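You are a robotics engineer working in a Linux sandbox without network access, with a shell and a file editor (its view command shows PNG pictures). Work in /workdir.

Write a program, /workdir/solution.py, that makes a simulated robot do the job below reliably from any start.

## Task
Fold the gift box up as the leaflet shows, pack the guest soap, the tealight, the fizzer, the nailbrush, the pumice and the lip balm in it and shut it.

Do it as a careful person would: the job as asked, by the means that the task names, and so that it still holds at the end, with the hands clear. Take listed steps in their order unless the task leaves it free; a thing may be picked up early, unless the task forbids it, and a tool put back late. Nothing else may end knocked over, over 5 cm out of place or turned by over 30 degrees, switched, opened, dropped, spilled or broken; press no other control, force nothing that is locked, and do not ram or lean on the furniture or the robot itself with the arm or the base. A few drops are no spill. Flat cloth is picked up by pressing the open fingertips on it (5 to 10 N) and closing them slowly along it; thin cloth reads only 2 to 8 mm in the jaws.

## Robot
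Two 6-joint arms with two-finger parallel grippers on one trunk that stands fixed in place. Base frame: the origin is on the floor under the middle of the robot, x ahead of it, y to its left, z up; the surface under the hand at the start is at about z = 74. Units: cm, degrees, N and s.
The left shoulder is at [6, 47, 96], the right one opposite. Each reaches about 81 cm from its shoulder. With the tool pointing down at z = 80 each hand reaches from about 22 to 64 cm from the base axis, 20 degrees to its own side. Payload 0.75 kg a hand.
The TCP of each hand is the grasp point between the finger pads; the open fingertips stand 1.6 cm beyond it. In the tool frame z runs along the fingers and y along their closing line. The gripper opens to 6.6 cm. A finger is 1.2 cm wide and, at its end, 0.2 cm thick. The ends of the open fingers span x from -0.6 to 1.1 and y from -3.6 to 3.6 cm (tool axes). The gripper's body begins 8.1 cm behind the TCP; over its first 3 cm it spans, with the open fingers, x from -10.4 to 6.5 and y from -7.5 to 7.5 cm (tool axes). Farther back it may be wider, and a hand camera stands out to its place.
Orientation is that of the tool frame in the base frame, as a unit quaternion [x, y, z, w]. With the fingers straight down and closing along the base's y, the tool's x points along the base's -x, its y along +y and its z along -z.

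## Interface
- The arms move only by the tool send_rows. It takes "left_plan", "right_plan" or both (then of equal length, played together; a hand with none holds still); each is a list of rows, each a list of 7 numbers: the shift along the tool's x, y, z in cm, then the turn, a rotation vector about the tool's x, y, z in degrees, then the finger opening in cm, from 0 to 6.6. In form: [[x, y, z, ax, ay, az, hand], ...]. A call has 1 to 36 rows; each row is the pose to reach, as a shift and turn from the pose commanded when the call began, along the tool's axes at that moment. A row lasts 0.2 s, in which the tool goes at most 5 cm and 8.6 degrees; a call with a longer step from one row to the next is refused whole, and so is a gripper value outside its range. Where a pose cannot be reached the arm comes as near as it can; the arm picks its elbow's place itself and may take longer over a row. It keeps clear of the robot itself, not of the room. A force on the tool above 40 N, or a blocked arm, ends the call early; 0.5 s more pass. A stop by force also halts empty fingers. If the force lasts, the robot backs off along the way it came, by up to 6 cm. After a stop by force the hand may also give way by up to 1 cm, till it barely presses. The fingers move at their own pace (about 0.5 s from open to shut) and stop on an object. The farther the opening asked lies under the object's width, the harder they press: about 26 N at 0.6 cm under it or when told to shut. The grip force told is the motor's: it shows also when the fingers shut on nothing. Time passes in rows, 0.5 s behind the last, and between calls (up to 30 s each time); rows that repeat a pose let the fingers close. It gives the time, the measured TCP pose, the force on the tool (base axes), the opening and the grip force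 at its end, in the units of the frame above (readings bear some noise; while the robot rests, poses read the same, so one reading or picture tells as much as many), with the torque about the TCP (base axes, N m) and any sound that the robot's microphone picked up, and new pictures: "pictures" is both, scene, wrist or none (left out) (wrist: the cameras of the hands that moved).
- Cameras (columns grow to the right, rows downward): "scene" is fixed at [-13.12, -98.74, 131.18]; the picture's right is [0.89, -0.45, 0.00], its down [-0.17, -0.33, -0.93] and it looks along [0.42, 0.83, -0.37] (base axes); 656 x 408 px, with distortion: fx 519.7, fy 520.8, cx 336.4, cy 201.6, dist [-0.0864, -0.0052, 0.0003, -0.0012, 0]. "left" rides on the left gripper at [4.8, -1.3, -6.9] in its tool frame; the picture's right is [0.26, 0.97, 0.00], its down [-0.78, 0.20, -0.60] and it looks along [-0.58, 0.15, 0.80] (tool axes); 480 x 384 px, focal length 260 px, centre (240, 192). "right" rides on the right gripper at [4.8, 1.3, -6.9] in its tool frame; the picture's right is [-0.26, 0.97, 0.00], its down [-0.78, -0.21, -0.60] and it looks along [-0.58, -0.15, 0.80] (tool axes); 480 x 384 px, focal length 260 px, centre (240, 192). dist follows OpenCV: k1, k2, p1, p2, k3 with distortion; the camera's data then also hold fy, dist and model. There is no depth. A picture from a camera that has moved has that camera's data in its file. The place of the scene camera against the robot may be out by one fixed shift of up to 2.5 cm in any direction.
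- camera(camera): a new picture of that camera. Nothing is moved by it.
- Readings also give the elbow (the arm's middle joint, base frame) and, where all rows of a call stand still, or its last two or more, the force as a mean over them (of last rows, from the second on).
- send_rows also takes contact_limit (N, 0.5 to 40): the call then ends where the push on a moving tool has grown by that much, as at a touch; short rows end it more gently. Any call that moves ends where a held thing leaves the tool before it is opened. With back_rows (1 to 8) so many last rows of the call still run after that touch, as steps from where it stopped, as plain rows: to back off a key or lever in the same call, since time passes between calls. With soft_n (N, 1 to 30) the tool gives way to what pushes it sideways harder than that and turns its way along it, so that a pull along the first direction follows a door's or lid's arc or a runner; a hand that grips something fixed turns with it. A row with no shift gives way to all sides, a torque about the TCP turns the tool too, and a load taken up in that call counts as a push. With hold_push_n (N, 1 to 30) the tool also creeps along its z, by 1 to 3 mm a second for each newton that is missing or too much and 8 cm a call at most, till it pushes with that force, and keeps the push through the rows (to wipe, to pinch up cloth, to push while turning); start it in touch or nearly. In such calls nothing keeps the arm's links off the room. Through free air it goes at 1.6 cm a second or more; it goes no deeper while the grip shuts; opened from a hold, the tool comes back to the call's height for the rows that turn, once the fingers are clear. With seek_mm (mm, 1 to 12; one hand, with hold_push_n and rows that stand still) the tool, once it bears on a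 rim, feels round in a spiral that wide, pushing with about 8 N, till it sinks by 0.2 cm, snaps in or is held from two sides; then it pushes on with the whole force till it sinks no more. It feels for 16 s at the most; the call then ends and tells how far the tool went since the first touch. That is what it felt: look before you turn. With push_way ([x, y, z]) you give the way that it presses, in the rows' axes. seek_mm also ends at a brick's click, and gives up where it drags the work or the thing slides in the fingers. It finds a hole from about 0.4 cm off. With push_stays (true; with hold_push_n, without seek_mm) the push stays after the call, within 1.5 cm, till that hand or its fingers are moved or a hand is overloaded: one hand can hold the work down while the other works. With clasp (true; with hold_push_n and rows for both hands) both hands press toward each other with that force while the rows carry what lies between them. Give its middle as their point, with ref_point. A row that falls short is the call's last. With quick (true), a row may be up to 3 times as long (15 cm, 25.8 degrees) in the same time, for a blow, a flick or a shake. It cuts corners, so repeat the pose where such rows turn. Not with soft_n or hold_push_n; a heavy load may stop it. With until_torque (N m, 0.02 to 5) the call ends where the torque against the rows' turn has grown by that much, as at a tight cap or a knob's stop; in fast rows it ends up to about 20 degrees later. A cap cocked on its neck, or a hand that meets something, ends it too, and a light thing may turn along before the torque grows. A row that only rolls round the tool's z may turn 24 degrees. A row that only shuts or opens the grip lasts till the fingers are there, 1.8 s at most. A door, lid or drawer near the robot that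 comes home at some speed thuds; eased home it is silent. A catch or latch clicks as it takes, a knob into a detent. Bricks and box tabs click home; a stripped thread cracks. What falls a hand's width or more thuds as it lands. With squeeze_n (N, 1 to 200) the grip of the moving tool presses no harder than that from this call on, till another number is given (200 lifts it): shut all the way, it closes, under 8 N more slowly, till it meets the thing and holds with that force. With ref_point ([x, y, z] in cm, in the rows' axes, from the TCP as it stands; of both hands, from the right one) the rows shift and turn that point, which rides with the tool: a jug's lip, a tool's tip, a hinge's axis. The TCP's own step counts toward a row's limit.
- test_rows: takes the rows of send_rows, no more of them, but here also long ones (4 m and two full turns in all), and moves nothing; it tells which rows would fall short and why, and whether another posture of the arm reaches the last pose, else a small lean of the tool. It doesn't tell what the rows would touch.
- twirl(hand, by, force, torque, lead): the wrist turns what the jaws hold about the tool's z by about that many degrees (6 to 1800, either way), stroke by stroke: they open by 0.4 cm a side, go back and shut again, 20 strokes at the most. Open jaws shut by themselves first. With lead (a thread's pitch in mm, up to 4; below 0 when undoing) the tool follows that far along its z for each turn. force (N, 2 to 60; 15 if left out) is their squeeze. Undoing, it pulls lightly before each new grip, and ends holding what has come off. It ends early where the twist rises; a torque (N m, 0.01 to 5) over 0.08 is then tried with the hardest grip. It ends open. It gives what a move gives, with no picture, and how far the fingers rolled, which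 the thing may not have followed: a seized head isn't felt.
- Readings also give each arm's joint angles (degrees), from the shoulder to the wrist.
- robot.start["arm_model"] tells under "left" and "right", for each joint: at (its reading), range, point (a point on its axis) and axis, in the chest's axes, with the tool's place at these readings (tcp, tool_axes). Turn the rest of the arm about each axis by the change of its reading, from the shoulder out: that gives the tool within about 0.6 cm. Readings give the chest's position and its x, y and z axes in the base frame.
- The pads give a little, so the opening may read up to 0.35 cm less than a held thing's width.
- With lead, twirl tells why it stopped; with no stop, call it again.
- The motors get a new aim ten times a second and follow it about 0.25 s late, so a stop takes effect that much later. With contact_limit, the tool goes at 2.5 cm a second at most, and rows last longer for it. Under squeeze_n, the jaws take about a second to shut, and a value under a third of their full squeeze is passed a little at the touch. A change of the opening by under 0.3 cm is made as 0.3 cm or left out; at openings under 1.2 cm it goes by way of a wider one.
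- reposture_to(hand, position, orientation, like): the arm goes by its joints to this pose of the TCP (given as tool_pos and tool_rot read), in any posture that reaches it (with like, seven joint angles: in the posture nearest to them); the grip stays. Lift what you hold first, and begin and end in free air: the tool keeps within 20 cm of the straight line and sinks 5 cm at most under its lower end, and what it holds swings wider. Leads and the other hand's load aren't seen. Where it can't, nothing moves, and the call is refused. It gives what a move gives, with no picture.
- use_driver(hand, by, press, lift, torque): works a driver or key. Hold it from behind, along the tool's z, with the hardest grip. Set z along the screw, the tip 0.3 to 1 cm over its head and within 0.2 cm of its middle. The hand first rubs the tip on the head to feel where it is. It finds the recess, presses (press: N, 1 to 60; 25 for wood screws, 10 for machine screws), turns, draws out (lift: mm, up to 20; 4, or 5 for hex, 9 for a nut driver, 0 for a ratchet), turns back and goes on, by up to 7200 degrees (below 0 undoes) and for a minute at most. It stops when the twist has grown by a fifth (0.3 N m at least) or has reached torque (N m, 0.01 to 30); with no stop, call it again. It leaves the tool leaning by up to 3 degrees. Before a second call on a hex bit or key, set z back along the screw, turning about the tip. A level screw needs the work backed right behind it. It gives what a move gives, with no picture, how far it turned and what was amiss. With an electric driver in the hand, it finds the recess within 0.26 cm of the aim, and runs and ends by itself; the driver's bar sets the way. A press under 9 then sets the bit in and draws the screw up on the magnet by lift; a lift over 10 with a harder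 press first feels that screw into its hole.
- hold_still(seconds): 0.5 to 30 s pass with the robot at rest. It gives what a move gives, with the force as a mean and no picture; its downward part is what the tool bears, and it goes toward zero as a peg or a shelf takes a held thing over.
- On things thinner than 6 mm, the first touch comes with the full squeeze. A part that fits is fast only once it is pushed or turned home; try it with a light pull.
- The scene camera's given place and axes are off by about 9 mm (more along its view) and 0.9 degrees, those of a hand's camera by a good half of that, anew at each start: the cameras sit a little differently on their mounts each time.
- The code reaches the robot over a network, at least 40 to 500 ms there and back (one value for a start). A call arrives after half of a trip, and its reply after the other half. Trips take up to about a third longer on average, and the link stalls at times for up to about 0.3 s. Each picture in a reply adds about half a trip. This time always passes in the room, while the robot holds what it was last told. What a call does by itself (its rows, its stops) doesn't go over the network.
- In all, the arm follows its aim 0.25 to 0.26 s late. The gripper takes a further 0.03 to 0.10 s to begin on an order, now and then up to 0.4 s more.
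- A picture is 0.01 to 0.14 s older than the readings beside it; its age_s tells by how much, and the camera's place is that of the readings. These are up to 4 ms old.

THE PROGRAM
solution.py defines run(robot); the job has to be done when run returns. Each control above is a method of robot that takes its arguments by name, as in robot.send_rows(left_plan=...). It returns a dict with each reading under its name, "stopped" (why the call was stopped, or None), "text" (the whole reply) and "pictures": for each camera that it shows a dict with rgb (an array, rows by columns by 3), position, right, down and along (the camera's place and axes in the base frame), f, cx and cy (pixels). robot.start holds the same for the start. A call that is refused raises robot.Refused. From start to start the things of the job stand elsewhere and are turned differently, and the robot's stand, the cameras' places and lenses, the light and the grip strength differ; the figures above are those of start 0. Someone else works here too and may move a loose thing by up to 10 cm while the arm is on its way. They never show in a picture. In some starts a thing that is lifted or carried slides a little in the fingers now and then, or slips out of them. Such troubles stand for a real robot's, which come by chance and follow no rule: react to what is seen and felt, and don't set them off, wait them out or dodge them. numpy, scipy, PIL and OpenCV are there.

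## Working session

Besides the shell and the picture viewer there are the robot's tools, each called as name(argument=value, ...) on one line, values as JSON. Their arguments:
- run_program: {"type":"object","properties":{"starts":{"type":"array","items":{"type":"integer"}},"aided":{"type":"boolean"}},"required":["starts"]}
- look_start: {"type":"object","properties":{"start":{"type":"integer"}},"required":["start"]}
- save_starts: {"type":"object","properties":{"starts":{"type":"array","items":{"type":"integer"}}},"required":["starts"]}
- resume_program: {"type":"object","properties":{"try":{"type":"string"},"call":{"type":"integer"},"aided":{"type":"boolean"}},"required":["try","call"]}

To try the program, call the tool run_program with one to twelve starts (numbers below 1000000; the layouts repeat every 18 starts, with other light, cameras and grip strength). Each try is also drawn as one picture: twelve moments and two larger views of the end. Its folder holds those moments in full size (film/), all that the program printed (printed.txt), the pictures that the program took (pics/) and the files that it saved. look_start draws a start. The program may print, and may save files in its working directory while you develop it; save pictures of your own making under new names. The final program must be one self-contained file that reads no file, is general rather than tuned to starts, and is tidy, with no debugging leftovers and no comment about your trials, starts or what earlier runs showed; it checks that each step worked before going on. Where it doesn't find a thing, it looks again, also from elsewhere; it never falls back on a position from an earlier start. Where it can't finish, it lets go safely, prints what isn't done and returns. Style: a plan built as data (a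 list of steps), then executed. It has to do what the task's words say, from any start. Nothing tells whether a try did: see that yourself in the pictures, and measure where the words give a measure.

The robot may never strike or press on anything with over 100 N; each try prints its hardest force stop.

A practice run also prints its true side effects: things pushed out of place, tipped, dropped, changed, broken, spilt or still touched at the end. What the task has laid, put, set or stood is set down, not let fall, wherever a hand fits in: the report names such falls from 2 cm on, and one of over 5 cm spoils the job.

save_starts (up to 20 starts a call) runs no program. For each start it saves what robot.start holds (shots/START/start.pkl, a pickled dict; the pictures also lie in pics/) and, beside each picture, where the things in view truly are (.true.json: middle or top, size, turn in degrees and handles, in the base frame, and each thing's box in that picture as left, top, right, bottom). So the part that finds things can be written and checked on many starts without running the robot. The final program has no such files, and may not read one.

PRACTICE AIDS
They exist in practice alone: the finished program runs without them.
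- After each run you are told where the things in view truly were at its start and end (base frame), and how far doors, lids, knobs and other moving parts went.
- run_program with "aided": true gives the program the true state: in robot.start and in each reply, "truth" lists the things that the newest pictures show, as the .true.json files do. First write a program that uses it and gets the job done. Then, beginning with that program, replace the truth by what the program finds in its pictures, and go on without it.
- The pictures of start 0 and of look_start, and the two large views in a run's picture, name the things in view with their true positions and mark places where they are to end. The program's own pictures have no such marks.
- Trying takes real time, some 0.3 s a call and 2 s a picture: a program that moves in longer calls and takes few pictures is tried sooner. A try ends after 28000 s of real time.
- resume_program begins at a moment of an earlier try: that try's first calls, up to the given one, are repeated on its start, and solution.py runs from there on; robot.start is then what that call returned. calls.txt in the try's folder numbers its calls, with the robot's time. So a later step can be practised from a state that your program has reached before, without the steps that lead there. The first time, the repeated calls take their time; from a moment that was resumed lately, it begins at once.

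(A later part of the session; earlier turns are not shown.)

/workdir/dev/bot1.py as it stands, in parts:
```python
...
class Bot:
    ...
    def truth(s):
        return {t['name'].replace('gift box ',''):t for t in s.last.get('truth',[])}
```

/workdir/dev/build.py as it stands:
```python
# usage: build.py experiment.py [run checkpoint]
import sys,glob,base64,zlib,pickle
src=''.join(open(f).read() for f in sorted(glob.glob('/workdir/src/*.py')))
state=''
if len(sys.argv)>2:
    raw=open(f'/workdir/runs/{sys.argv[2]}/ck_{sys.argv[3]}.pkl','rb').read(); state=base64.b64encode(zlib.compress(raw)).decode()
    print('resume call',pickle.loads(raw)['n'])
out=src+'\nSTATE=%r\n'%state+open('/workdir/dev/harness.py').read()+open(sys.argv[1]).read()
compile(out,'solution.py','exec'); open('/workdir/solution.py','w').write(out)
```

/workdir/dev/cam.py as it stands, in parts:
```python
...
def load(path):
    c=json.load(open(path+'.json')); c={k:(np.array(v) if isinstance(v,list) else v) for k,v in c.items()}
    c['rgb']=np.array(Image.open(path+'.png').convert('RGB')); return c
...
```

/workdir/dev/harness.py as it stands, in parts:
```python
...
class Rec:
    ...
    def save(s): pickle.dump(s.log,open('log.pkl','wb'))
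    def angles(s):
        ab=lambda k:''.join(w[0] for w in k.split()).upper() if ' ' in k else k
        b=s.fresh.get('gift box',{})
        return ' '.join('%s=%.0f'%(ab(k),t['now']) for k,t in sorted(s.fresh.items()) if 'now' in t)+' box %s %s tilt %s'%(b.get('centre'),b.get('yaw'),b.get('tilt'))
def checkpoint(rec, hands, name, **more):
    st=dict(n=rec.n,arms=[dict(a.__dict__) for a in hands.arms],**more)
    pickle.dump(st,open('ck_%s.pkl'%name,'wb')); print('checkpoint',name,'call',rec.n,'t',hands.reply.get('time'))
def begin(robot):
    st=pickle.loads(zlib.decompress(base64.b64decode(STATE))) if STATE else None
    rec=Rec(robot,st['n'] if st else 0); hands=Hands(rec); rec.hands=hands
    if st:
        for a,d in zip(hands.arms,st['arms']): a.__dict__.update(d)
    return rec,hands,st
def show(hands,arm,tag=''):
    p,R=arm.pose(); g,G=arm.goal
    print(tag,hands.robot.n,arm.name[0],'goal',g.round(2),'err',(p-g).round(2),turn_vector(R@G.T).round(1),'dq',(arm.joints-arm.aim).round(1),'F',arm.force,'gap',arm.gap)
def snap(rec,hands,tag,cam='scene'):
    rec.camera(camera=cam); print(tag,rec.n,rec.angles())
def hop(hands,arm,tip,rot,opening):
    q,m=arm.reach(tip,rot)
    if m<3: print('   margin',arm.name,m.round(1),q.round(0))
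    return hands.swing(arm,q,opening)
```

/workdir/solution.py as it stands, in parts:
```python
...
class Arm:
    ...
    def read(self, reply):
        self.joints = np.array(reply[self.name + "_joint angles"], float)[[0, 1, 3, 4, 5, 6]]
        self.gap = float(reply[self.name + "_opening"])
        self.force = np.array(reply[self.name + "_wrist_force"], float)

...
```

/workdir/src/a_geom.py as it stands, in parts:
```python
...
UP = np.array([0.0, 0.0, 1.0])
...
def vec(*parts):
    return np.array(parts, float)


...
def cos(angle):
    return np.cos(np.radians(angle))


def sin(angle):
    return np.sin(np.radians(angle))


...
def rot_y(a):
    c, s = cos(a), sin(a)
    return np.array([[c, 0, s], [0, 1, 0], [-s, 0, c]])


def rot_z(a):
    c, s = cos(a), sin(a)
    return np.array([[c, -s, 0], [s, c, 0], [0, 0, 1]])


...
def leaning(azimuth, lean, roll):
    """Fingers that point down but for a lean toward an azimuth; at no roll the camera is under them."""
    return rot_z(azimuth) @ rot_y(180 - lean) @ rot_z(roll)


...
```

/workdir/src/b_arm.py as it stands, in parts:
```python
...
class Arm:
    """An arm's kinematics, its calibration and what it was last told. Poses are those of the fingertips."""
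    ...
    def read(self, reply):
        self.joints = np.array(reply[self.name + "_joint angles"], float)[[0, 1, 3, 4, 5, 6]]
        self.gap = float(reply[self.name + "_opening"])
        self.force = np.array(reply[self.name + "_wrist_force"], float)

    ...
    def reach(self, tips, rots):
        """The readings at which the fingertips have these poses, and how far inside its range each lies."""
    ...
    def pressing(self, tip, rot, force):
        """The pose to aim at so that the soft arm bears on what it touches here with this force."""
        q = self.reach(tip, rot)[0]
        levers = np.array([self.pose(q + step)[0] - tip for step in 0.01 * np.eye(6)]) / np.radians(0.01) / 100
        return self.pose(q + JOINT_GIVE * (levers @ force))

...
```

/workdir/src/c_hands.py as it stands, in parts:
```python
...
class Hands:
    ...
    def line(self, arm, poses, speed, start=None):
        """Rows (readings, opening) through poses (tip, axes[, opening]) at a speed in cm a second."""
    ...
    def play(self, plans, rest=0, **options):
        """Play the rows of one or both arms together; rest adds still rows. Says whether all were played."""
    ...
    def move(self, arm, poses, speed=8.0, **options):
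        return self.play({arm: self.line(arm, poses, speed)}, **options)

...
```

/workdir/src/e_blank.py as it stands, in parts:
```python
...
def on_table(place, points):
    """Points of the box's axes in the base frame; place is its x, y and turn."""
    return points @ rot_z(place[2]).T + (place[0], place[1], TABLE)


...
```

resume_program(try="008_start2", call=11, aided=true)

```text
start 2: the program ran to its end; ended at 54 s after 7 calls; force stops 0; side effects: gift box is still touched; gift box right side is still touched; picture: runs/012_start2/film.png
truly, at the start (base frame, cm): gift box middle [44.0, -4.9, 74.1], turned 172.0 degrees; guest soap middle [44.0, 30.3, 74.9], turned -146.0 degrees; gift box inside top [44.0, -5.1, 74.3], turned 172.0 degrees; tealight middle [43.7, 20.1, 74.8], turned 145.0 degrees; fizzer middle [55.6, 30.8, 74.9], turned -121.0 degrees; nailbrush middle [61.4, -27.0, 74.9], turned 167.0 degrees; pumice middle [54.0, -47.4, 74.9], turned -47.0 degrees; lip balm middle [44.0, -40.2, 74.9], turned 29.0 degrees; gift box right front ear middle [34.0, 6.6, 74.1], turned to -0.0 degrees (shut 90.0, open 0.0); gift box inner wall middle [46.1, 10.0, 74.1], turned to 0.0 degrees (shut 90.0, open 0.0); gift box wall top middle [45.8, 7.4, 74.1], turned to -0.0 degrees (shut 90.0, open 0.0); gift box front wall middle [45.4, 4.8, 74.1], turned to -0.0 degrees (shut 90.0, open 0.0); gift box right back ear middle [31.3, -12.9, 74.1], turned to 0.0 degrees (shut 90.0, open 0.0); gift box right side middle [32.6, -3.3, 74.1], turned to 0.0 degrees (shut 90.0, open 0.0); gift box right lid wing middle [30.9, -22.6, 74.1], turned to 0.0 degrees (shut 90.0, open 0.0); gift box back wall middle [42.7, -14.6, 74.1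], turned to -0.0 degrees (shut 90.0, open 0.0)
truly, at the end (base frame, cm): gift box middle [44.3, -5.1, 74.1], turned 172.0 degrees; guest soap middle [44.0, 30.3, 74.9], turned -146.0 degrees; gift box inside top [44.3, -5.3, 74.3], turned 172.0 degrees; tealight middle [43.7, 20.1, 74.8], turned 145.0 degrees; fizzer middle [55.6, 30.8, 74.9], turned -121.0 degrees; nailbrush middle [61.4, -27.0, 74.9], turned 167.0 degrees; pumice middle [54.0, -47.4, 74.9], turned -47.0 degrees; lip balm middle [44.0, -40.2, 74.9], turned 29.0 degrees; gift box right side middle [32.9, -3.6, 74.5], turned to 8.8 degrees (shut 90.0, open 0.0); gift box front wall middle [45.6, 4.5, 74.2], turned to 0.0 degrees (shut 90.0, open 0.0); gift box wall top middle [46.0, 7.2, 74.2], turned to -0.0 degrees (shut 90.0, open 0.0); gift box right back ear middle [31.7, -13.2, 74.5], turned to 0.0 degrees (shut 90.0, open 0.0); gift box right front ear middle [34.3, 6.3, 74.5], turned to 0.0 degrees (shut 90.0, open 0.0); gift box inner wall middle [46.4, 9.8, 74.2], turned to -0.0 degrees (shut 90.0, open 0.0); gift box left side middle [55.7, -6.7, 74.2], turned to 0.0 degrees (shut 90.0, open 0.0); gift box left front ear middle [57.1, 3.2, 74.2], turned to 0.0 degrees (shut 90.0, open 0.0)
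truly, parts that move: gift box right front ear turns from 90 (shut) to 0 (open) degrees: -0 at the start, -0 to -0 on the way, 0 at the end; gift box inner wall turns from 90 (shut) to 0 (open) degrees: 0 at the start, 0 to 0 on the way, -0 at the end; gift box wall top turns from 90 (shut) to 0 (open) degrees: -0 at the start, -0 to -0 on the way, -0 at the end; gift box front wall turns from 90 (shut) to 0 (open) degrees: -0 at the start, -0 to -0 on the way, 0 at the end; gift box right back ear turns from 90 (shut) to 0 (open) degrees: 0 at the start, 0 to 0 on the way, 0 at the end; gift box right side turns from 90 (shut) to 0 (open) degrees: 0 at the start, 0 to 8.8 on the way, 8.8 at the end; gift box right lid wing turns from 90 (shut) to 0 (open) degrees: 0 at the start, 0 to 0 on the way, 0 at the end; gift box back wall turns from 90 (shut) to 0 (open) degrees: -0 at the start, -0 to -0 on the way, -0 at the end
variant 8 8 2
[-0.26  0.15  0.05] 13 r goal [36.59 -5.11 74.72] err [-2.35  1.44  0.04] [0.2 0.8 2.4] dq [ 2.8 -0.2  0.2  1.1  0.3 -0.4] F [-14.6  -4.5   6. ] gap 6.6
FW=0 IW=-0 LFE=0 LS=0 RBE=0 RFE=0 RS=-0 WT=-0 box [44.2, -5.1, 74.1] 172.0 tilt 0
[-0.3   0.17  0.03] 14 r goal [36.68 -4.97 75.  ] err [-2.42  1.28 -0.26] [-0.3  1.   2.3] dq [ 2.8  0.2  0.1  0.9  0.6 -0.2] F [-8.3  2.9 -0.5] gap 6.6
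FW=0 IW=-0 LFE=0 LS=0 RBE=0 RFE=0 RS=0 WT=-0 box [44.3, -5.1, 74.1] 172.0 tilt 0
[-0.31  0.18  0.03] 15 r goal [36.78 -4.84 75.28] err [-2.5   1.13 -0.54] [-0.7  1.2  2.4] dq [ 2.8  0.4  0.2  0.8  0.6 -0.2] F [-6.9  4.2 -6. ] gap 6.6
FW=0 IW=-0 LFE=0 LS=0 RBE=0 RFE=0 RS=0 WT=-0 box [44.3, -5.1, 74.1] 172.0 tilt 0
[-0.33  0.19  0.11] 16 r goal [36.83 -4.77 75.52] err [-2.53  1.06 -0.71] [-0.9  1.2  2.5] dq [ 2.8  0.6  0.2  0.7  0.6 -0.2] F [-4.7  3.6 -8.1] gap 6.6
FW=0 IW=-0 LFE=0 LS=0 RBE=0 RFE=0 RS=1 WT=-0 box [44.3, -5.1, 74.1] 172.0 tilt 0
[-0.34  0.19  0.27] 17 r goal [36.83 -4.77 75.72] err [-2.52  1.06 -0.74] [-0.9  1.2  2.5] dq [ 2.8  0.6  0.2  0.7  0.6 -0.2] F [-5.3  3.1 -8.5] gap 6.6
FW=0 IW=-0 LFE=0 LS=0 RBE=0 RFE=0 RS=3 WT=-0 box [44.3, -5.1, 74.1] 172.0 tilt 0
[-0.43  0.23  0.75] 18 r goal [36.82 -4.78 76.22] err [-2.44  1.01 -0.76] [-0.7  1.4  2.1] dq [ 2.6  0.7  0.2  1.1  0.6 -0.2] F [-6.4  3.7 -8.2] gap 6.6
FW=0 IW=-0 LFE=0 LS=0 RBE=0 RFE=0 RS=9 WT=-0 box [44.3, -5.1, 74.1] 172.0 tilt 0
checkpoint up call 18 t 53.7
```

```bash
cd /workdir; cat > exp/e6.py <<'EOF'
def run(robot):
    rec,hands,st=begin(robot)
    try:
        L,R=hands.arms; place=st['place']+vec(0.3,-0.1,0); yaw=place[2]; z0=st['z0']
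        B=lambda x,y,z:on_table(place,vec(x,y,z))
        ex=B(1,0,0)-B(0,0,0)
        rr=rot_z(yaw)@rot_y(8)@leaning(-90,15,0)
        def F(x,y,z): return B(x,y,z)-rr[:,1]*3.3*np.sign(rr[:,1]@ex)
        def A(a,r,f=0,lift=0): return R.pressing(F(9.15+r*cos(a)+0.15*sin(a),0,z0+r*sin(a)+0.1),rr,-f*(ex*cos(a)+UP*sin(a))+lift*(UP*cos(a)-ex*sin(a)))
        def sh(t): show(hands,R,t); print(rec.angles())
        hands.move(R,[A(20,4.74,8,3),A(28,4.74,8,3)],3,rest=1,pictures='scene'); sh('held')
        hands.move(R,[A(28,4.74,1,1),A(25,6.5)],3,rest=1,pictures='scene'); sh('free')
        a0=rec.truth['right side']['now']
        for a in (60,90,105,120,140):
            hands.move(R,[A(max(a0-20,3),6.5),A(max(a0-20,3),3.7)]+[A(b,3.7,0,3) for b in np.linspace(a0,a,5)],5,rest=1,pictures='scene'); sh(('held',a))
            hands.move(R,[A(b,3.7) for b in np.linspace(a,max(a-60,5),4)],5,rest=1,pictures='scene'); print('  free',rec.angles())
            a0=rec.truth['right side']['now']
        rec.hold_still(seconds=20); snap(rec,hands,'later')
        checkpoint(rec,hands,'up',place=place,z0=z0)
    finally: rec.save()
EOF
python3 dev/build.py exp/e6.py 012_start2 up
```

```text
resume call 18
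```

resume_program(try="012_start2", call=18, aided=true)

```text
start 2: the program ran to its end; ended at 118 s after 14 calls; force stops 0; side effects: gift box is still touched; picture: runs/013_start2/film.png
truly, at the start (base frame, cm): gift box middle [44.0, -4.9, 74.1], turned 172.0 degrees; guest soap middle [44.0, 30.3, 74.9], turned -146.0 degrees; gift box inside top [44.0, -5.1, 74.3], turned 172.0 degrees; tealight middle [43.7, 20.1, 74.8], turned 145.0 degrees; fizzer middle [55.6, 30.8, 74.9], turned -121.0 degrees; nailbrush middle [61.4, -27.0, 74.9], turned 167.0 degrees; pumice middle [54.0, -47.4, 74.9], turned -47.0 degrees; lip balm middle [44.0, -40.2, 74.9], turned 29.0 degrees; gift box right front ear middle [34.0, 6.6, 74.1], turned to -0.0 degrees (shut 90.0, open 0.0); gift box inner wall middle [46.1, 10.0, 74.1], turned to 0.0 degrees (shut 90.0, open 0.0); gift box wall top middle [45.8, 7.4, 74.1], turned to -0.0 degrees (shut 90.0, open 0.0); gift box front wall middle [45.4, 4.8, 74.1], turned to -0.0 degrees (shut 90.0, open 0.0); gift box right back ear middle [31.3, -12.9, 74.1], turned to 0.0 degrees (shut 90.0, open 0.0); gift box right side middle [32.6, -3.3, 74.1], turned to 0.0 degrees (shut 90.0, open 0.0); gift box right lid wing middle [30.9, -22.6, 74.1], turned to 0.0 degrees (shut 90.0, open 0.0); gift box back wall middle [42.7, -14.6, 74.1], turned to -0.0 degrees (shut 90.0, open 0.0)
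truly, at the end (base frame, cm): gift box middle [44.5, -5.2, 74.1], turned 174.0 degrees; guest soap middle [44.0, 30.3, 74.9], turned -146.0 degrees; gift box inside top [44.5, -5.4, 74.3], turned 174.0 degrees; tealight middle [43.7, 20.1, 74.8], turned 145.0 degrees; fizzer middle [55.6, 30.8, 74.9], turned -121.0 degrees; nailbrush middle [61.4, -27.0, 74.9], turned 167.0 degrees; pumice middle [54.0, -47.4, 74.9], turned -47.0 degrees; lip balm middle [44.0, -40.2, 74.9], turned 29.0 degrees; gift box front wall middle [45.6, 4.5, 74.2], turned to 0.0 degrees (shut 90.0, open 0.0); gift box right side middle [33.1, -4.0, 74.1], turned to 0.0 degrees (shut 90.0, open 0.0); gift box wall top middle [45.9, 7.2, 74.2], turned to -0.0 degrees (shut 90.0, open 0.0); gift box inner wall middle [46.2, 9.8, 74.2], turned to -0.0 degrees (shut 90.0, open 0.0); gift box right front ear middle [34.2, 6.0, 74.2], turned to 0.0 degrees (shut 90.0, open 0.0); gift box right back ear middle [32.0, -13.6, 74.2], turned to 0.0 degrees (shut 90.0, open 0.0); gift box left side middle [56.0, -6.5, 74.2], turned to 0.0 degrees (shut 90.0, open 0.0); gift box left front ear middle [57.1, 3.4, 74.2], turned to 0.0 degrees (shut 90.0, open 0.0)
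truly, parts that move: gift box right front ear turns from 90 (shut) to 0 (open) degrees: -0 at the start, -0 to -0 on the way, 0 at the end; gift box inner wall turns from 90 (shut) to 0 (open) degrees: 0 at the start, 0 to 0 on the way, -0 at the end; gift box wall top turns from 90 (shut) to 0 (open) degrees: -0 at the start, -0 to -0 on the way, -0 at the end; gift box front wall turns from 90 (shut) to 0 (open) degrees: -0 at the start, -0 to -0 on the way, 0 at the end; gift box right back ear turns from 90 (shut) to 0 (open) degrees: 0 at the start, 0 to 0 on the way, 0 at the end; gift box right side turns from 90 (shut) to 0 (open) degrees: 0 at the start, 0 to 8.7 on the way, 0 at the end; gift box right lid wing turns from 90 (shut) to 0 (open) degrees: 0 at the start, 0 to 0 on the way, 0 at the end; gift box back wall turns from 90 (shut) to 0 (open) degrees: -0 at the start, -0 to -0 on the way, 0 at the end
held 19 r goal [37.47 -5.35 77.17] err [ 0.15 -0.23 -0.01] [-0.   0.1 -0.4] dq [-0.3 -0.1  0.2  0.1  0.  -0. ] F [ 0.6  0.9 -6.1] gap 6.6
BW=0 FW=0 IW=-0 LS=0 RBE=0 RFE=0 RS=0 WT=-0 box [44.6, -5.2, 74.1] 174.0 tilt 0
free 20 r goal [33.09 -3.43 77.56] err [ 0.   -0.12 -0.16] [-0.2 -0.1  0. ] dq [-0.   0.1  0.2 -0.3 -0.2  0.2] F [ 6.8  8.4 -5.2] gap 6.6
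FW=0 IW=-0 LFE=0 LS=0 RBE=0 RFE=0 RS=0 WT=-0 box [44.6, -5.2, 74.1] 174.0 tilt 0
('held', 60) 21 r goal [37.95 -4.37 78.34] err [-0.06  0.01  0.04] [0.2 0.1 0.2] dq [-0.1 -0.1  0.2  0.5 -0.2 -0.6] F [-0.6  0.7 -4.6] gap 6.6
FW=0 IW=-0 LFE=0 LS=0 RBE=0 RFE=0 RS=-0 WT=-0 box [44.6, -5.2, 74.1] 174.0 tilt 0
  free FW=0 IW=-0 LFE=0 LS=0 RBE=0 RFE=0 RS=-0 WT=-0 box [44.6, -5.2, 74.1] 174.0 tilt 0
('held', 90) 23 r goal [39.83 -4.82 78.63] err [-0.03  0.03  0.07] [-0.   0.2  0. ] dq [-0.  -0.  -0.2  0.2  0.3 -0.2] F [-8.  -7.7  3. ] gap 6.6
BW=0 FW=0 IW=-0 LS=0 RBE=0 RFE=0 RS=-0 WT=-0 box [44.6, -5.2, 74.1] 174.0 tilt 0
  free FW=0 IW=-0 LFE=0 LS=0 RBE=0 RFE=0 RS=-0 WT=-0 box [44.6, -5.2, 74.1] 174.0 tilt 0
('held', 105) 25 r goal [40.71 -4.99 78.38] err [-0.01  0.05  0.17] [ 0.1  0.  -0. ] dq [ 0.  -0.2 -0.1  0.1  0.2  0. ] F [-8.  -7.4  2.5] gap 6.6
BW=0 FW=0 IW=-0 LS=0 RBE=0 RFE=0 RS=0 WT=-0 box [44.6, -5.2, 74.1] 174.0 tilt 0
  free FW=0 IW=-0 LFE=0 LS=0 RBE=0 RFE=0 RS=0 WT=-0 box [44.5, -5.2, 74.1] 174.0 tilt 0
('held', 120) 27 r goal [41.48 -5.09 77.88] err [-0.07  0.05  0.07] [ 0.1 -0.  -0.2] dq [ 0.1 -0.2  0.2 -0.1 -0.1  0.4] F [-8.2 -6.6  2.5] gap 6.6
BW=0 FW=0 IW=-0 LS=0 RBE=0 RFE=0 RS=0 WT=-0 box [44.5, -5.2, 74.1] 174.0 tilt 0
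  free FW=0 IW=-0 LFE=0 LS=0 RBE=0 RFE=0 RS=0 WT=-0 box [44.5, -5.2, 74.1] 174.0 tilt 0
('held', 140) 29 r goal [42.22 -5.13 76.9 ] err [-0.32  0.15  0.04] [0.  0.  0.3] dq [ 0.3 -0.2  0.3  0.  -0.1  0.1] F [-8.  -7.5  3.9] gap 6.6
BW=0 FW=0 IW=-0 LS=0 RBE=0 RFE=0 RS=0 WT=-0 box [44.5, -5.2, 74.1] 174.0 tilt 0
  free FW=0 IW=-0 LFE=0 LS=0 RBE=0 RFE=0 RS=0 WT=-0 box [44.5, -5.2, 74.1] 174.0 tilt 0
later 32 FW=0 IW=-0 LFE=0 LS=0 RBE=0 RFE=0 RS=0 WT=-0 box [44.5, -5.2, 74.1] 174.0 tilt 0
checkpoint up call 32 t 96.6
```

```bash
cd /workdir; ls runs/013_start2/film; sed -n 16,24p runs/013_start2/calls.txt; cat runs/012_start2/printed.txt | tail -3; python3 - <<'EOF'
import pickle
for r,i in (('012_start2',-1),('013_start2',0)):
    e=pickle.load(open(f'/workdir/runs/{r}/log.pkl','rb'))[i]
    for row in e['kw']['right_plan']: print([round(x,2) for x in row])
    print([t for t in e['reply']['truth'] if 'right side' in t['name']])
EOF
```

```text
00_26s.png
01_41s.png
02_52s.png
03_54s.png
04_59s.png
05_66s.png
06_73s.png
07_80s.png
08_88s.png
09_94s.png
10_118s.png
11_118s.png
16 50.6 s send_rows
17 52.0 s send_rows
18 53.7 s send_rows
19 55.6 s send_rows
20 58.7 s send_rows
21 62.9 s send_rows
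22 65.8 s send_rows
23 70.1 s send_rows
24 72.9 s send_rows
[-0.43  0.23  0.75] 18 r goal [36.82 -4.78 76.22] err [-2.44  1.01 -0.76] [-0.7  1.4  2.1] dq [ 2.6  0.7  0.2  1.1  0.6 -0.2] F [-6.4  3.7 -8.2] gap 6.6
FW=0 IW=-0 LFE=0 LS=0 RBE=0 RFE=0 RS=9 WT=-0 box [44.3, -5.1, 74.1] 172.0 tilt 0
checkpoint up call 18 t 53.7
[-0.06, -0.0, -0.24, -0.03, -0.0, 0.0, 6.6]
[-0.13, -0.01, -0.48, -0.05, -0.01, -0.01, 6.6]
[-0.13, -0.01, -0.48, -0.05, -0.01, -0.01, 6.6]
[{'name': 'gift box right side', 'centre': [32.9, -3.6, 74.5], 'moves': 'turns', 'axis': [0.13, 0.99, 0.0], 'pivot': [35.3, -3.9, 74.1], 'now': 8.7, 'shut_open': [90.0, 0.0]}]
[0.05, -0.33, -0.28, -0.06, 0.21, 0.09, 6.6]
[0.11, -0.62, -0.55, -0.14, 0.43, 0.15, 6.6]
[0.04, -0.83, -0.97, -0.27, 0.61, 0.09, 6.6]
[0.04, -0.83, -0.97, -0.27, 0.61, 0.09, 6.6]
[{'name': 'gift box right side', 'centre': [33.1, -3.9, 74.2], 'moves': 'turns', 'axis': [0.11, 0.99, 0.0], 'pivot': [35.5, -4.2, 74.1], 'now': 0.0, 'shut_open': [90.0, 0.0]}]
```

```bash
cd /workdir; cat > exp/e7.py <<'EOF'
def run(robot):
    rec,hands,st=begin(robot)
    try:
        L,R=hands.arms; place=st['place']; yaw=place[2]
        B=lambda x,y,z:on_table(place,vec(x,y,z))
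        ey=B(0,1,0)-B(0,0,0)
        rl=rot_z(yaw)@leaning(90,20,90)
        low=-np.sign(rl[2,1])
        def F(x,y,z): return B(x,y,z)-rl[:,1]*3.3*low
        z0=0.33
        def A(a,r,f=0,lift=0,x=-1): return L.pressing(F(x,-7.4-r*cos(a),z0+r*sin(a)),rl,f*(ey*cos(a)-UP*sin(a))+lift*(UP*cos(a)+ey*sin(a)))
        def sh(t): show(hands,L,t); print(rec.angles())
        hands.move(L,[(F(-1,-18.5,2),rl),A(0,10.8,0,-2),A(0,10,0,-2),A(0,9.9,5,-2)],3,rest=1,pictures='scene'); sh('touch')
        for a in (4,8,14,20,30):
            hands.move(L,[A(a,9.9,5,1.5)],3,rest=1,pictures='scene'); sh(a)
        checkpoint(rec,hands,'up',place=place,z0=z0)
        hands.move(L,[A(30,9.9),A(28,12)],3,rest=1,pictures='scene'); sh('free')
        checkpoint(rec,hands,'free',place=place,z0=z0)
    finally: rec.save()
EOF
python3 dev/build.py exp/e7.py 011_start2 up
```

```text
resume call 17
```

resume_program(try="011_start2", call=17, aided=true)

```text
start 2: the program crashed; ended at 52 s after 0 calls; force stops 0; side effects: gift box is still touched; picture: runs/014_start2/film.png
truly, at the start (base frame, cm): gift box middle [44.0, -4.9, 74.1], turned 172.0 degrees; guest soap middle [44.0, 30.3, 74.9], turned -146.0 degrees; gift box inside top [44.0, -5.1, 74.3], turned 172.0 degrees; tealight middle [43.7, 20.1, 74.8], turned 145.0 degrees; fizzer middle [55.6, 30.8, 74.9], turned -121.0 degrees; nailbrush middle [61.4, -27.0, 74.9], turned 167.0 degrees; pumice middle [54.0, -47.4, 74.9], turned -47.0 degrees; lip balm middle [44.0, -40.2, 74.9], turned 29.0 degrees; gift box right front ear middle [34.0, 6.6, 74.1], turned to -0.0 degrees (shut 90.0, open 0.0); gift box inner wall middle [46.1, 10.0, 74.1], turned to 0.0 degrees (shut 90.0, open 0.0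); gift box wall top middle [45.8, 7.4, 74.1], turned to -0.0 degrees (shut 90.0, open 0.0); gift box front wall middle [45.4, 4.8, 74.1], turned to -0.0 degrees (shut 90.0, open 0.0); gift box right back ear middle [31.3, -12.9, 74.1], turned to 0.0 degrees (shut 90.0, open 0.0); gift box right side middle [32.6, -3.3, 74.1], turned to 0.0 degrees (shut 90.0, open 0.0); gift box right lid wing middle [30.9, -22.6, 74.1], turned to 0.0 degrees (shut 90.0, open 0.0); gift box back wall middle [42.7, -14.6, 74.1], turned to -0.0 degrees (shut 90.0, open 0.0)
truly, at the end (base frame, cm): gift box middle [44.1, -4.9, 74.1], turned 172.0 degrees; guest soap middle [44.0, 30.3, 74.9], turned -146.0 degrees; gift box inside top [44.0, -5.1, 74.3], turned 172.0 degrees; tealight middle [43.7, 20.1, 74.8], turned 145.0 degrees; nailbrush middle [61.4, -27.0, 74.9], turned 167.0 degrees; pumice middle [54.0, -47.4, 74.9], turned -47.0 degrees; lip balm middle [44.0, -40.2, 74.9], turned 29.0 degrees; gift box wall top middle [45.8, 7.5, 74.1], turned to -0.0 degrees (shut 90.0, open 0.0); gift box inner wall middle [46.2, 10.1, 74.1], turned to 0.0 degrees (shut 90.0, open 0.0); gift box front wall middle [45.4, 4.8, 74.2], turned to 0.0 degrees (shut 90.0, open 0.0); gift box right side middle [32.6, -3.3, 74.1], turned to 0.0 degrees (shut 90.0, open 0.0); gift box back wall middle [42.7, -14.6, 74.1], turned to 0.0 degrees (shut 90.0, open 0.0); gift box left side middle [55.5, -6.5, 74.2], turned to 0.0 degrees (shut 90.0, open 0.0); gift box left front ear middle [56.8, 3.4, 74.2], turned to 0.0 degrees (shut 90.0, open 0.0); gift box right front ear middle [34.1, 6.6, 74.2], turned to 0.0 degrees (shut 90.0, open 0.0); gift box right back ear middle [31.3, -12.9, 74.2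], turned to 0.0 degrees (shut 90.0, open 0.0)
truly, parts that move: gift box right front ear turns from 90 (shut) to 0 (open) degrees: -0 at the start, -0 to -0 on the way, 0 at the end; gift box inner wall turns from 90 (shut) to 0 (open) degrees: 0 at the start, 0 to 0 on the way, 0 at the end; gift box wall top turns from 90 (shut) to 0 (open) degrees: -0 at the start, -0 to -0 on the way, -0 at the end; gift box front wall turns from 90 (shut) to 0 (open) degrees: -0 at the start, -0 to -0 on the way, 0 at the end; gift box right back ear turns from 90 (shut) to 0 (open) degrees: 0 at the start, 0 to 0 on the way, 0 at the end; gift box right side turns from 90 (shut) to 0 (open) degrees: 0 at the start, 0 to 0 on the way, 0 at the end; gift box right lid wing turns from 90 (shut) to 0 (open) degrees: 0 at the start, 0 to 0 on the way, 0 at the end; gift box back wall turns from 90 (shut) to 0 (open) degrees: -0 at the start, -0 to -0 on the way, 0 at the end
Traceback (most recent call last):
  File "solution.py", line 654, in run
    hands.move(L,[(F(-1,-18.5,2),rl),A(0,10.8,0,-2),A(0,10,0,-2),A(0,9.9,5,-2)],3,rest=1,pictures='scene'); sh('touch')
    ~~~~~~~~~~^^^^^^^^^^^^^^^^^^^^^^^^^^^^^^^^^^^^^^^^^^^^^^^^^^^^^^^^^^^^^^^^^^^^^^^^^^^^^^^^^^^^^^^^^^^^
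  File "solution.py", line 322, in move
    return self.play({arm: self.line(arm, poses, speed)}, **options)
                           ~~~~~~~~~^^^^^^^^^^^^^^^^^^^
  File "solution.py", line 265, in line
    raise Failed("the %s arm can't reach %s" % (arm.name, np.round(pose[0], 1)))
<run_path>.Failed: the left arm can't reach [47.5 10.3 77.1]
```

```bash
cd /workdir; sed -i 's/leaning(90,20,90)/leaning(90,35,90)/; s/z0=0.33/z0=0.36/' exp/e7.py; python3 dev/build.py exp/e7.py 011_start2 up
```

```text
resume call 17
```

resume_program(try="011_start2", call=17, aided=true)

```text
start 2: the program crashed; ended at 52 s after 0 calls; force stops 0; side effects: gift box is still touched; picture: runs/015_start2/film.png
truly, at the start (base frame, cm): gift box middle [44.0, -4.9, 74.1], turned 172.0 degrees; guest soap middle [44.0, 30.3, 74.9], turned -146.0 degrees; gift box inside top [44.0, -5.1, 74.3], turned 172.0 degrees; tealight middle [43.7, 20.1, 74.8], turned 145.0 degrees; fizzer middle [55.6, 30.8, 74.9], turned -121.0 degrees; nailbrush middle [61.4, -27.0, 74.9], turned 167.0 degrees; pumice middle [54.0, -47.4, 74.9], turned -47.0 degrees; lip balm middle [44.0, -40.2, 74.9], turned 29.0 degrees; gift box right front ear middle [34.0, 6.6, 74.1], turned to -0.0 degrees (shut 90.0, open 0.0); gift box inner wall middle [46.1, 10.0, 74.1], turned to 0.0 degrees (shut 90.0, open 0.0); gift box wall top middle [45.8, 7.4, 74.1], turned to -0.0 degrees (shut 90.0, open 0.0); gift box front wall middle [45.4, 4.8, 74.1], turned to -0.0 degrees (shut 90.0, open 0.0); gift box right back ear middle [31.3, -12.9, 74.1], turned to 0.0 degrees (shut 90.0, open 0.0); gift box right side middle [32.6, -3.3, 74.1], turned to 0.0 degrees (shut 90.0, open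 0.0); gift box right lid wing middle [30.9, -22.6, 74.1], turned to 0.0 degrees (shut 90.0, open 0.0); gift box back wall middle [42.7, -14.6, 74.1], turned to -0.0 degrees (shut 90.0, open 0.0)
truly, at the end (base frame, cm): gift box middle [44.1, -4.9, 74.1], turned 172.0 degrees; guest soap middle [44.0, 30.3, 74.9], turned -146.0 degrees; gift box inside top [44.0, -5.1, 74.3], turned 172.0 degrees; tealight middle [43.7, 20.1, 74.8], turned 145.0 degrees; nailbrush middle [61.4, -27.0, 74.9], turned 167.0 degrees; pumice middle [54.0, -47.4, 74.9], turned -47.0 degrees; lip balm middle [44.0, -40.2, 74.9], turned 29.0 degrees; gift box wall top middle [45.8, 7.5, 74.1], turned to -0.0 degrees (shut 90.0, open 0.0); gift box inner wall middle [46.2, 10.1, 74.1], turned to 0.0 degrees (shut 90.0, open 0.0); gift box front wall middle [45.4, 4.8, 74.2], turned to 0.0 degrees (shut 90.0, open 0.0); gift box right side middle [32.6, -3.3, 74.1], turned to 0.0 degrees (shut 90.0, open 0.0); gift box back wall middle [42.7, -14.6, 74.1], turned to 0.0 degrees (shut 90.0, open 0.0); gift box left side middle [55.5, -6.5, 74.2], turned to 0.0 degrees (shut 90.0, open 0.0); gift box left front ear middle [56.8, 3.4, 74.2], turned to 0.0 degrees (shut 90.0, open 0.0); gift box right front ear middle [34.1, 6.6, 74.2], turned to 0.0 degrees (shut 90.0, open 0.0); gift box right back ear middle [31.3, -12.9, 74.2], turned to 0.0 degrees (shut 90.0, open 0.0)
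truly, parts that move: gift box right front ear turns from 90 (shut) to 0 (open) degrees: -0 at the start, -0 to -0 on the way, 0 at the end; gift box inner wall turns from 90 (shut) to 0 (open) degrees: 0 at the start, 0 to 0 on the way, 0 at the end; gift box wall top turns from 90 (shut) to 0 (open) degrees: -0 at the start, -0 to -0 on the way, -0 at the end; gift box front wall turns from 90 (shut) to 0 (open) degrees: -0 at the start, -0 to -0 on the way, 0 at the end; gift box right back ear turns from 90 (shut) to 0 (open) degrees: 0 at the start, 0 to 0 on the way, 0 at the end; gift box right side turns from 90 (shut) to 0 (open) degrees: 0 at the start, 0 to 0 on the way, 0 at the end; gift box right lid wing turns from 90 (shut) to 0 (open) degrees: 0 at the start, 0 to 0 on the way, 0 at the end; gift box back wall turns from 90 (shut) to 0 (open) degrees: -0 at the start, -0 to -0 on the way, 0 at the end
Traceback (most recent call last):
  File "solution.py", line 654, in run
    hands.move(L,[(F(-1,-18.5,2),rl),A(0,10.8,0,-2),A(0,10,0,-2),A(0,9.9,5,-2)],3,rest=1,pictures='scene'); sh('touch')
    ~~~~~~~~~~^^^^^^^^^^^^^^^^^^^^^^^^^^^^^^^^^^^^^^^^^^^^^^^^^^^^^^^^^^^^^^^^^^^^^^^^^^^^^^^^^^^^^^^^^^^^
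  File "solution.py", line 322, in move
    return self.play({arm: self.line(arm, poses, speed)}, **options)
                           ~~~~~~~~~^^^^^^^^^^^^^^^^^^^
  File "solution.py", line 265, in line
    raise Failed("the %s arm can't reach %s" % (arm.name, np.round(pose[0], 1)))
<run_path>.Failed: the left arm can't reach [47.5 10.7 77.9]
```

```bash
cd /workdir; cat > dev/dry.py <<'EOF'
# dry run of solution.py on an ideal robot (catches exceptions, prints joint margins)
import runpy,collections,os,numpy as np,io,contextlib,traceback
os.makedirs('/tmp/dry',exist_ok=True); os.chdir('/tmp/dry')
g=runpy.run_path('/workdir/solution.py'); G=g['run'].__globals__
class T(dict):
    def __missing__(s,k): return {'now':45.0}
class Fake:
    Refused=ValueError
    def __init__(s): s.rec=None; s.rows=0; s.start=s.reply(); s.worst=[]
    def reply(s,**k):
        r={'stopped':None,'text':'','time':s.rows*0.2,'pictures':{}}
        for i,n in enumerate(('left','right')):
            q=s.rec.hands.arms[i].aim if s.rec and s.rec.hands else np.array([30,10,80,0,80,0.])
            r[n+'_joint angles']=np.insert(q,2,0); r[n+'_opening']=s.rec.hands.arms[i].opening if s.rec and s.rec.hands else 6.6; r[n+'_wrist_force']=[0,0,0]
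        return r
    def send_rows(s,**k):
        s.rows+=len(k.get('left_plan') or k['right_plan'])+3
        return s.reply()
    def __getattr__(s,k): return s.reply
f=Fake(); b=G['begin']
def begin(robot):
    rec,hands,st=b(robot); f.rec=rec; rec.truth=T(); return rec,hands,st
G['begin']=begin
o=G['Arm'].order; seen={}
def order(self,q):
    seen.setdefault(self.name,[]).append(q); return o(self,q)
G['Arm'].order=order
try:
    with contextlib.redirect_stdout(io.StringIO()): g['run'](f)
    print('dry ok, %.0f s'%(f.rows*0.2))
except Exception: print(traceback.format_exc()[-500:])
for n,q in seen.items():
    q=np.array(q); print(n,'min',q.min(0).round(),'max',q.max(0).round(),'step',np.abs(np.diff(q,axis=0)).max(0).round() if len(q)>1 else '')
EOF
python3 dev/dry.py; sed -i 's/leaning(90,35,90)/rot_y(-15)@leaning(90,15,90)/; s/z0=0.36/z0=0.42/' exp/e7.py; python3 dev/build.py exp/e7.py 011_start2 up;  python3 dev/dry.py;  sed -i 's/rot_y(-15)@leaning(90,15,90)/rot_y(-15)@leaning(90,12,90)/' exp/e7.py; python3 dev/build.py exp/e7.py 011_start2 up;  python3 dev/dry.py
```

```text
tures='scene'); sh('touch')
    ~~~~~~~~~~^^^^^^^^^^^^^^^^^^^^^^^^^^^^^^^^^^^^^^^^^^^^^^^^^^^^^^^^^^^^^^^^^^^^^^^^^^^^^^^^^^^^^^^^^^^^
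  File "/workdir/solution.py", line 322, in move
    return self.play({arm: self.line(arm, poses, speed)}, **options)
                           ~~~~~~~~~^^^^^^^^^^^^^^^^^^^
  File "/workdir/solution.py", line 265, in line
    raise Failed("the %s arm can't reach %s" % (arm.name, np.round(pose[0], 1)))
<run_path>.Failed: the left arm can't reach [47.5 10.7 77.9]

resume call 17
tures='scene'); sh('touch')
    ~~~~~~~~~~^^^^^^^^^^^^^^^^^^^^^^^^^^^^^^^^^^^^^^^^^^^^^^^^^^^^^^^^^^^^^^^^^^^^^^^^^^^^^^^^^^^^^^^^^^^^
  File "/workdir/solution.py", line 322, in move
    return self.play({arm: self.line(arm, poses, speed)}, **options)
                           ~~~~~~~~~^^^^^^^^^^^^^^^^^^^
  File "/workdir/solution.py", line 265, in line
    raise Failed("the %s arm can't reach %s" % (arm.name, np.round(pose[0], 1)))
<run_path>.Failed: the left arm can't reach [47.7 10.2 76.8]

resume call 17
tures='scene'); sh('touch')
    ~~~~~~~~~~^^^^^^^^^^^^^^^^^^^^^^^^^^^^^^^^^^^^^^^^^^^^^^^^^^^^^^^^^^^^^^^^^^^^^^^^^^^^^^^^^^^^^^^^^^^^
  File "/workdir/solution.py", line 322, in move
    return self.play({arm: self.line(arm, poses, speed)}, **options)
                           ~~~~~~~~~^^^^^^^^^^^^^^^^^^^
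  File "/workdir/solution.py", line 265, in line
    raise Failed("the %s arm can't reach %s" % (arm.name, np.round(pose[0], 1)))
<run_path>.Failed: the left arm can't reach [47.6 10.2 76.7]
```

```bash
cd /workdir; cat > dev/env.py <<'EOF'
import sys,glob,pickle
exec(''.join(open(f).read() for f in sorted(glob.glob('/workdir/src/*.py'))))
np.set_printoptions(suppress=True, linewidth=200, precision=2)
def ideal_arms():
    r={n+k:v for n in('left','right') for k,v in (('_joint angles',[30,10,0,80,0,80,0]),('_opening',6.6),('_wrist_force',[0,0,0]))}
    return Arm('left',r),Arm('right',r)
EOF
python3 - <<'EOF'
exec(open('/workdir/dev/env.py').read())
L,R=ideal_arms()
for lean in (0,10,20,35,55):
  for roll in (90,-90):
    print(lean,roll,L.reach(vec(47.5,10.3,76.5),rot_z(172.66)@leaning(90,lean,roll)))
EOF
```

```text
0 90 (array([  41.72,   52.2 ,   60.44,    0.  ,   67.36, -145.62]), np.float64(13.80434637654352))
0 -90 (array([41.26, 53.75, 57.34,  0.  , 68.9 , 33.92]), np.float64(12.245668034434004))
10 90 (array([  38.38,   48.23,   69.02,   10.11,   57.96, -153.98]), np.float64(14.02042722292714))
10 -90 (array([37.94, 49.61, 66.27, 10.  , 59.37, 25.85]), np.float64(16.38703758508077))
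20 90 (array([  34.89,   45.94,   75.74,   22.94,   51.09, -165.85]), np.float64(2.1540692947819764))
20 -90 (array([34.48, 47.22, 73.17, 22.59, 52.41, 14.38]), np.float64(18.78266837394893))
35 90 (array([ 29.71,  45.46,  82.8 ,  46.23,  47.26, 171.37]), np.float64(-3.365900671606454))
35 -90 (array([29.36, 46.62, 80.37, 45.37, 48.35, -7.67]), np.float64(19.377397824014793))
55 90 (array([ 23.77,  49.91,  86.8 ,  74.05,  54.8 , 143.59]), np.float64(16.08747932911796))
55 -90 (array([ 23.5 ,  50.95,  84.43,  72.99,  55.36, -34.91]), np.float64(15.05069635594134))
```

```bash
cd /workdir; sed -i 's/rot_y(-15)@leaning(90,12,90)/leaning(90,20,-90)/; s/z0=0.42/z0=0.33/; s/        hands.move(L,\[(F(-1,-18.5,2),rl)/        hands.move(L,[(L.goal[0]+8*UP,L.goal[1])]); hands.play({L:hop(hands,L,F(-1,-18.5,7),rl,6.6)})\n&/' exp/e7.py; python3 dev/build.py exp/e7.py 011_start2 up;  python3 dev/dry.py
```

```text
resume call 17
dry ok, 19 s
left min [27. 39. 69. 21. 49. 17.] max [ 40.  49.  84.  71.  56. 165.] step [ 1.  2.  1.  3.  1. 10.]
```

resume_program(try="011_start2", call=17, aided=true)

```text
start 2: the program ran to its end; ended at 75 s after 9 calls; force stops 0; side effects: gift box is still touched; picture: runs/016_start2/film.png
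truly, at the start (base frame, cm): gift box middle [44.0, -4.9, 74.1], turned 172.0 degrees; guest soap middle [44.0, 30.3, 74.9], turned -146.0 degrees; gift box inside top [44.0, -5.1, 74.3], turned 172.0 degrees; tealight middle [43.7, 20.1, 74.8], turned 145.0 degrees; fizzer middle [55.6, 30.8, 74.9], turned -121.0 degrees; nailbrush middle [61.4, -27.0, 74.9], turned 167.0 degrees; pumice middle [54.0, -47.4, 74.9], turned -47.0 degrees; lip balm middle [44.0, -40.2, 74.9], turned 29.0 degrees; gift box right front ear middle [34.0, 6.6, 74.1], turned to -0.0 degrees (shut 90.0, open 0.0); gift box inner wall middle [46.1, 10.0, 74.1], turned to 0.0 degrees (shut 90.0, open 0.0); gift box wall top middle [45.8, 7.4, 74.1], turned to -0.0 degrees (shut 90.0, open 0.0); gift box front wall middle [45.4, 4.8, 74.1], turned to -0.0 degrees (shut 90.0, open 0.0); gift box right back ear middle [31.3, -12.9, 74.1], turned to 0.0 degrees (shut 90.0, open 0.0); gift box right side middle [32.6, -3.3, 74.1], turned to 0.0 degrees (shut 90.0, open 0.0); gift box right lid wing middle [30.9, -22.6, 74.1], turned to 0.0 degrees (shut 90.0, open 0.0); gift box back wall middle [42.7, -14.6, 74.1], turned to -0.0 degrees (shut 90.0, open 0.0)
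truly, at the end (base frame, cm): gift box middle [44.1, -4.9, 74.1], turned 172.0 degrees; guest soap middle [44.0, 30.3, 74.9], turned -146.0 degrees; gift box inside top [44.1, -5.0, 74.3], turned 172.0 degrees; tealight middle [43.7, 20.1, 74.8], turned 145.0 degrees; nailbrush middle [61.4, -27.0, 74.9], turned 167.0 degrees; pumice middle [54.0, -47.4, 74.9], turned -47.0 degrees; lip balm middle [44.0, -40.2, 74.9], turned 29.0 degrees; gift box inner wall middle [46.2, 10.1, 74.2], turned to -0.5 degrees (shut 90.0, open 0.0); gift box front wall middle [45.4, 4.8, 74.2], turned to 0.5 degrees (shut 90.0, open 0.0); gift box wall top middle [45.8, 7.5, 74.2], turned to -0.5 degrees (shut 90.0, open 0.0); gift box right side middle [32.7, -3.3, 74.2], turned to 0.0 degrees (shut 90.0, open 0.0); gift box back wall middle [42.7, -14.5, 74.2], turned to 0.0 degrees (shut 90.0, open 0.0); gift box left side middle [55.5, -6.5, 74.2], turned to 0.0 degrees (shut 90.0, open 0.0); gift box left front ear middle [56.9, 3.4, 74.2], turned to 0.0 degrees (shut 90.0, open 0.0); gift box right front ear middle [34.1, 6.6, 74.2], turned to 0.0 degrees (shut 90.0, open 0.0); gift box right back ear middle [31.3, -12.9, 74.2], turned to 0.0 degrees (shut 90.0, open 0.0)
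truly, parts that move: gift box right front ear turns from 90 (shut) to 0 (open) degrees: -0 at the start, -0 to -0 on the way, 0 at the end; gift box inner wall turns from 90 (shut) to 0 (open) degrees: 0 at the start, -0.5 to 7 on the way, -0.5 at the end; gift box wall top turns from 90 (shut) to 0 (open) degrees: -0 at the start, -0.5 to 7.9 on the way, -0.5 at the end; gift box front wall turns from 90 (shut) to 0 (open) degrees: -0 at the start, -0 to 10.7 on the way, 0.5 at the end; gift box right back ear turns from 90 (shut) to 0 (open) degrees: 0 at the start, 0 to 0 on the way, 0 at the end; gift box right side turns from 90 (shut) to 0 (open) degrees: 0 at the start, 0 to 0 on the way, 0 at the end; gift box right lid wing turns from 90 (shut) to 0 (open) degrees: 0 at the start, 0 to 0 on the way, 0 at the end; gift box back wall turns from 90 (shut) to 0 (open) degrees: -0 at the start, -0 to -0 on the way, 0 at the end
touch 20 l goal [45.99  7.68 75.36] err [1.38 1.61 0.18] [0.4 0.  2. ] dq [-2.1 -0.2 -0.  -0.6  0.5  0.3] F [-11.   15.7   4.8] gap 6.6
BW=0 FW=0 IW=-0 LFE=0 LS=0 RBE=0 RFE=0 RS=0 WT=-0 box [44.1, -4.9, 74.1] 172.0 tilt 0
4 21 l goal [46.15  7.46 76.55] err [ 1.21  1.79 -0.41] [0.8 0.4 1.6] dq [-2.1  0.3  0.  -0.5  0.5 -0.1] F [ 7.1  3.5 -6.1] gap 6.6
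BW=0 FW=2 IW=1 LFE=0 LS=0 RBE=0 RFE=0 RS=0 WT=1 box [44.1, -4.9, 74.1] 172.0 tilt 0
8 22 l goal [46.09  7.39 77.18] err [ 1.28  1.86 -0.5 ] [0.7 0.3 1.6] dq [-2.2  0.4  0.2 -0.4  0.2 -0.3] F [ 2.1  5.9 -6.4] gap 6.6
BW=0 FW=4 IW=2 LFE=0 LS=0 RBE=0 RFE=0 RS=0 WT=2 box [44.1, -4.9, 74.1] 172.0 tilt 0
14 23 l goal [46.01  7.2  78.11] err [ 1.33  1.88 -0.48] [0.7 0.1 1.6] dq [-2.2  0.3  0.3 -0.5  0.  -0.4] F [ 0.5  6.8 -5.7] gap 6.6
BW=0 FW=7 IW=4 LFE=0 LS=0 RBE=0 RFE=0 RS=0 WT=5 box [44.1, -4.9, 74.1] 172.0 tilt 0
20 24 l goal [45.92  6.93 79.01] err [ 1.35  1.86 -0.47] [0.7 0.  1.6] dq [-2.2  0.2  0.4 -0.5 -0.1 -0.4] F [-0.4  6.9 -4.5] gap 6.6
BW=0 FW=11 IW=7 LFE=0 LS=0 RBE=0 RFE=0 RS=0 WT=8 box [44.1, -4.9, 74.1] 172.0 tilt 0
30 25 l goal [45.78  6.3  80.41] err [-0.36 -0.18 -0.11] [ 0.  -0.  -0.8] dq [ 0.4 -0.   0.3  0.1 -0.1 -0.6] F [-1.4  0.3 -5.3] gap 6.6
BW=0 FW=0 IW=-0 LFE=0 LS=0 RBE=0 RFE=0 RS=0 WT=-0 box [44.1, -4.9, 74.1] 172.0 tilt 0
checkpoint up call 25 t 71.8
free 26 l goal [47.42  9.8  81.09] err [ 0.02 -0.13 -0.03] [-0.3  0.2 -0.1] dq [-0.   0.3 -0.3  0.4  0.2 -0.3] F [11.8 -9.6 -4.4] gap 6.6
BW=0 FW=0 IW=-0 LFE=0 LS=0 RBE=0 RFE=0 RS=0 WT=-0 box [44.1, -4.9, 74.1] 172.0 tilt 0
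checkpoint free call 26 t 74.7
```

```bash
cd /workdir; cat > exp/e8.py <<'EOF'
def run(robot):
    rec,hands,st=begin(robot)
    try:
        L,R=hands.arms; place=st['place']; yaw=place[2]
        B=lambda x,y,z:on_table(place,vec(x,y,z))
        ey=B(0,1,0)-B(0,0,0)
        rl=rot_z(yaw)@leaning(90,15,-90); rr=leaning(75,25,0)
        low=-np.sign(rl[2,1])
        def F(x,y,z): return B(x,y,z)-rl[:,1]*3.3*low
        z0=0.3
        def A(a,r,f=0,lift=0,x=11): return L.pressing(F(x,-7.07-r*cos(a),z0+r*sin(a)),rl,f*(ey*cos(a)-UP*sin(a))+lift*(UP*cos(a)+ey*sin(a)))
        def sh(t): show(hands,L,t); print(rec.angles())
        hands.play({R:hop(hands,R,B(11,3,7),rr,0),L:hop(hands,L,F(11,-14,7),rl,6.6)})
        hands.play({R:hands.line(R,[(B(11,3,1.5),rr),(B(11,3,0.65),rr),R.pressing(B(11,3,0.65),rr,-10*UP)],4),L:hands.line(L,[(F(11,-14,2),rl),A(0,6.8,0,-2)],4)},1)
        hands.move(L,[A(0,5.9,0,-2),A(0,5.9,5,-2)],3,rest=1,pictures='scene'); sh('touch')
        checkpoint(rec,hands,'touch',place=place,z0=z0)
        for a in (10,20,30,40,50):
            hands.move(L,[A(a,5.9,5,1.5)],3,rest=1,pictures='scene'); sh(a)
        hands.move(L,[A(35,5.9,3),A(25,5.9),A(20,8)],3,rest=1,pictures='scene'); sh('free')
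        checkpoint(rec,hands,'free',place=place,z0=z0)
    finally: rec.save()
EOF
python3 dev/build.py exp/e8.py 005_start2 survey;  python3 dev/dry.py
```

```text
resume call 9
dry ok, 18 s
right min [ 13.  -8. 107.  25.  21. -47.] max [ 50.  35. 135.  64.  29. 134.] step [2. 2. 1. 2. 1. 9.]
left min [34. 29. 88. 15. 37. 32.] max [ 54.  39. 101.  52.  58. 143.] step [1. 1. 1. 3. 1. 9.]
```

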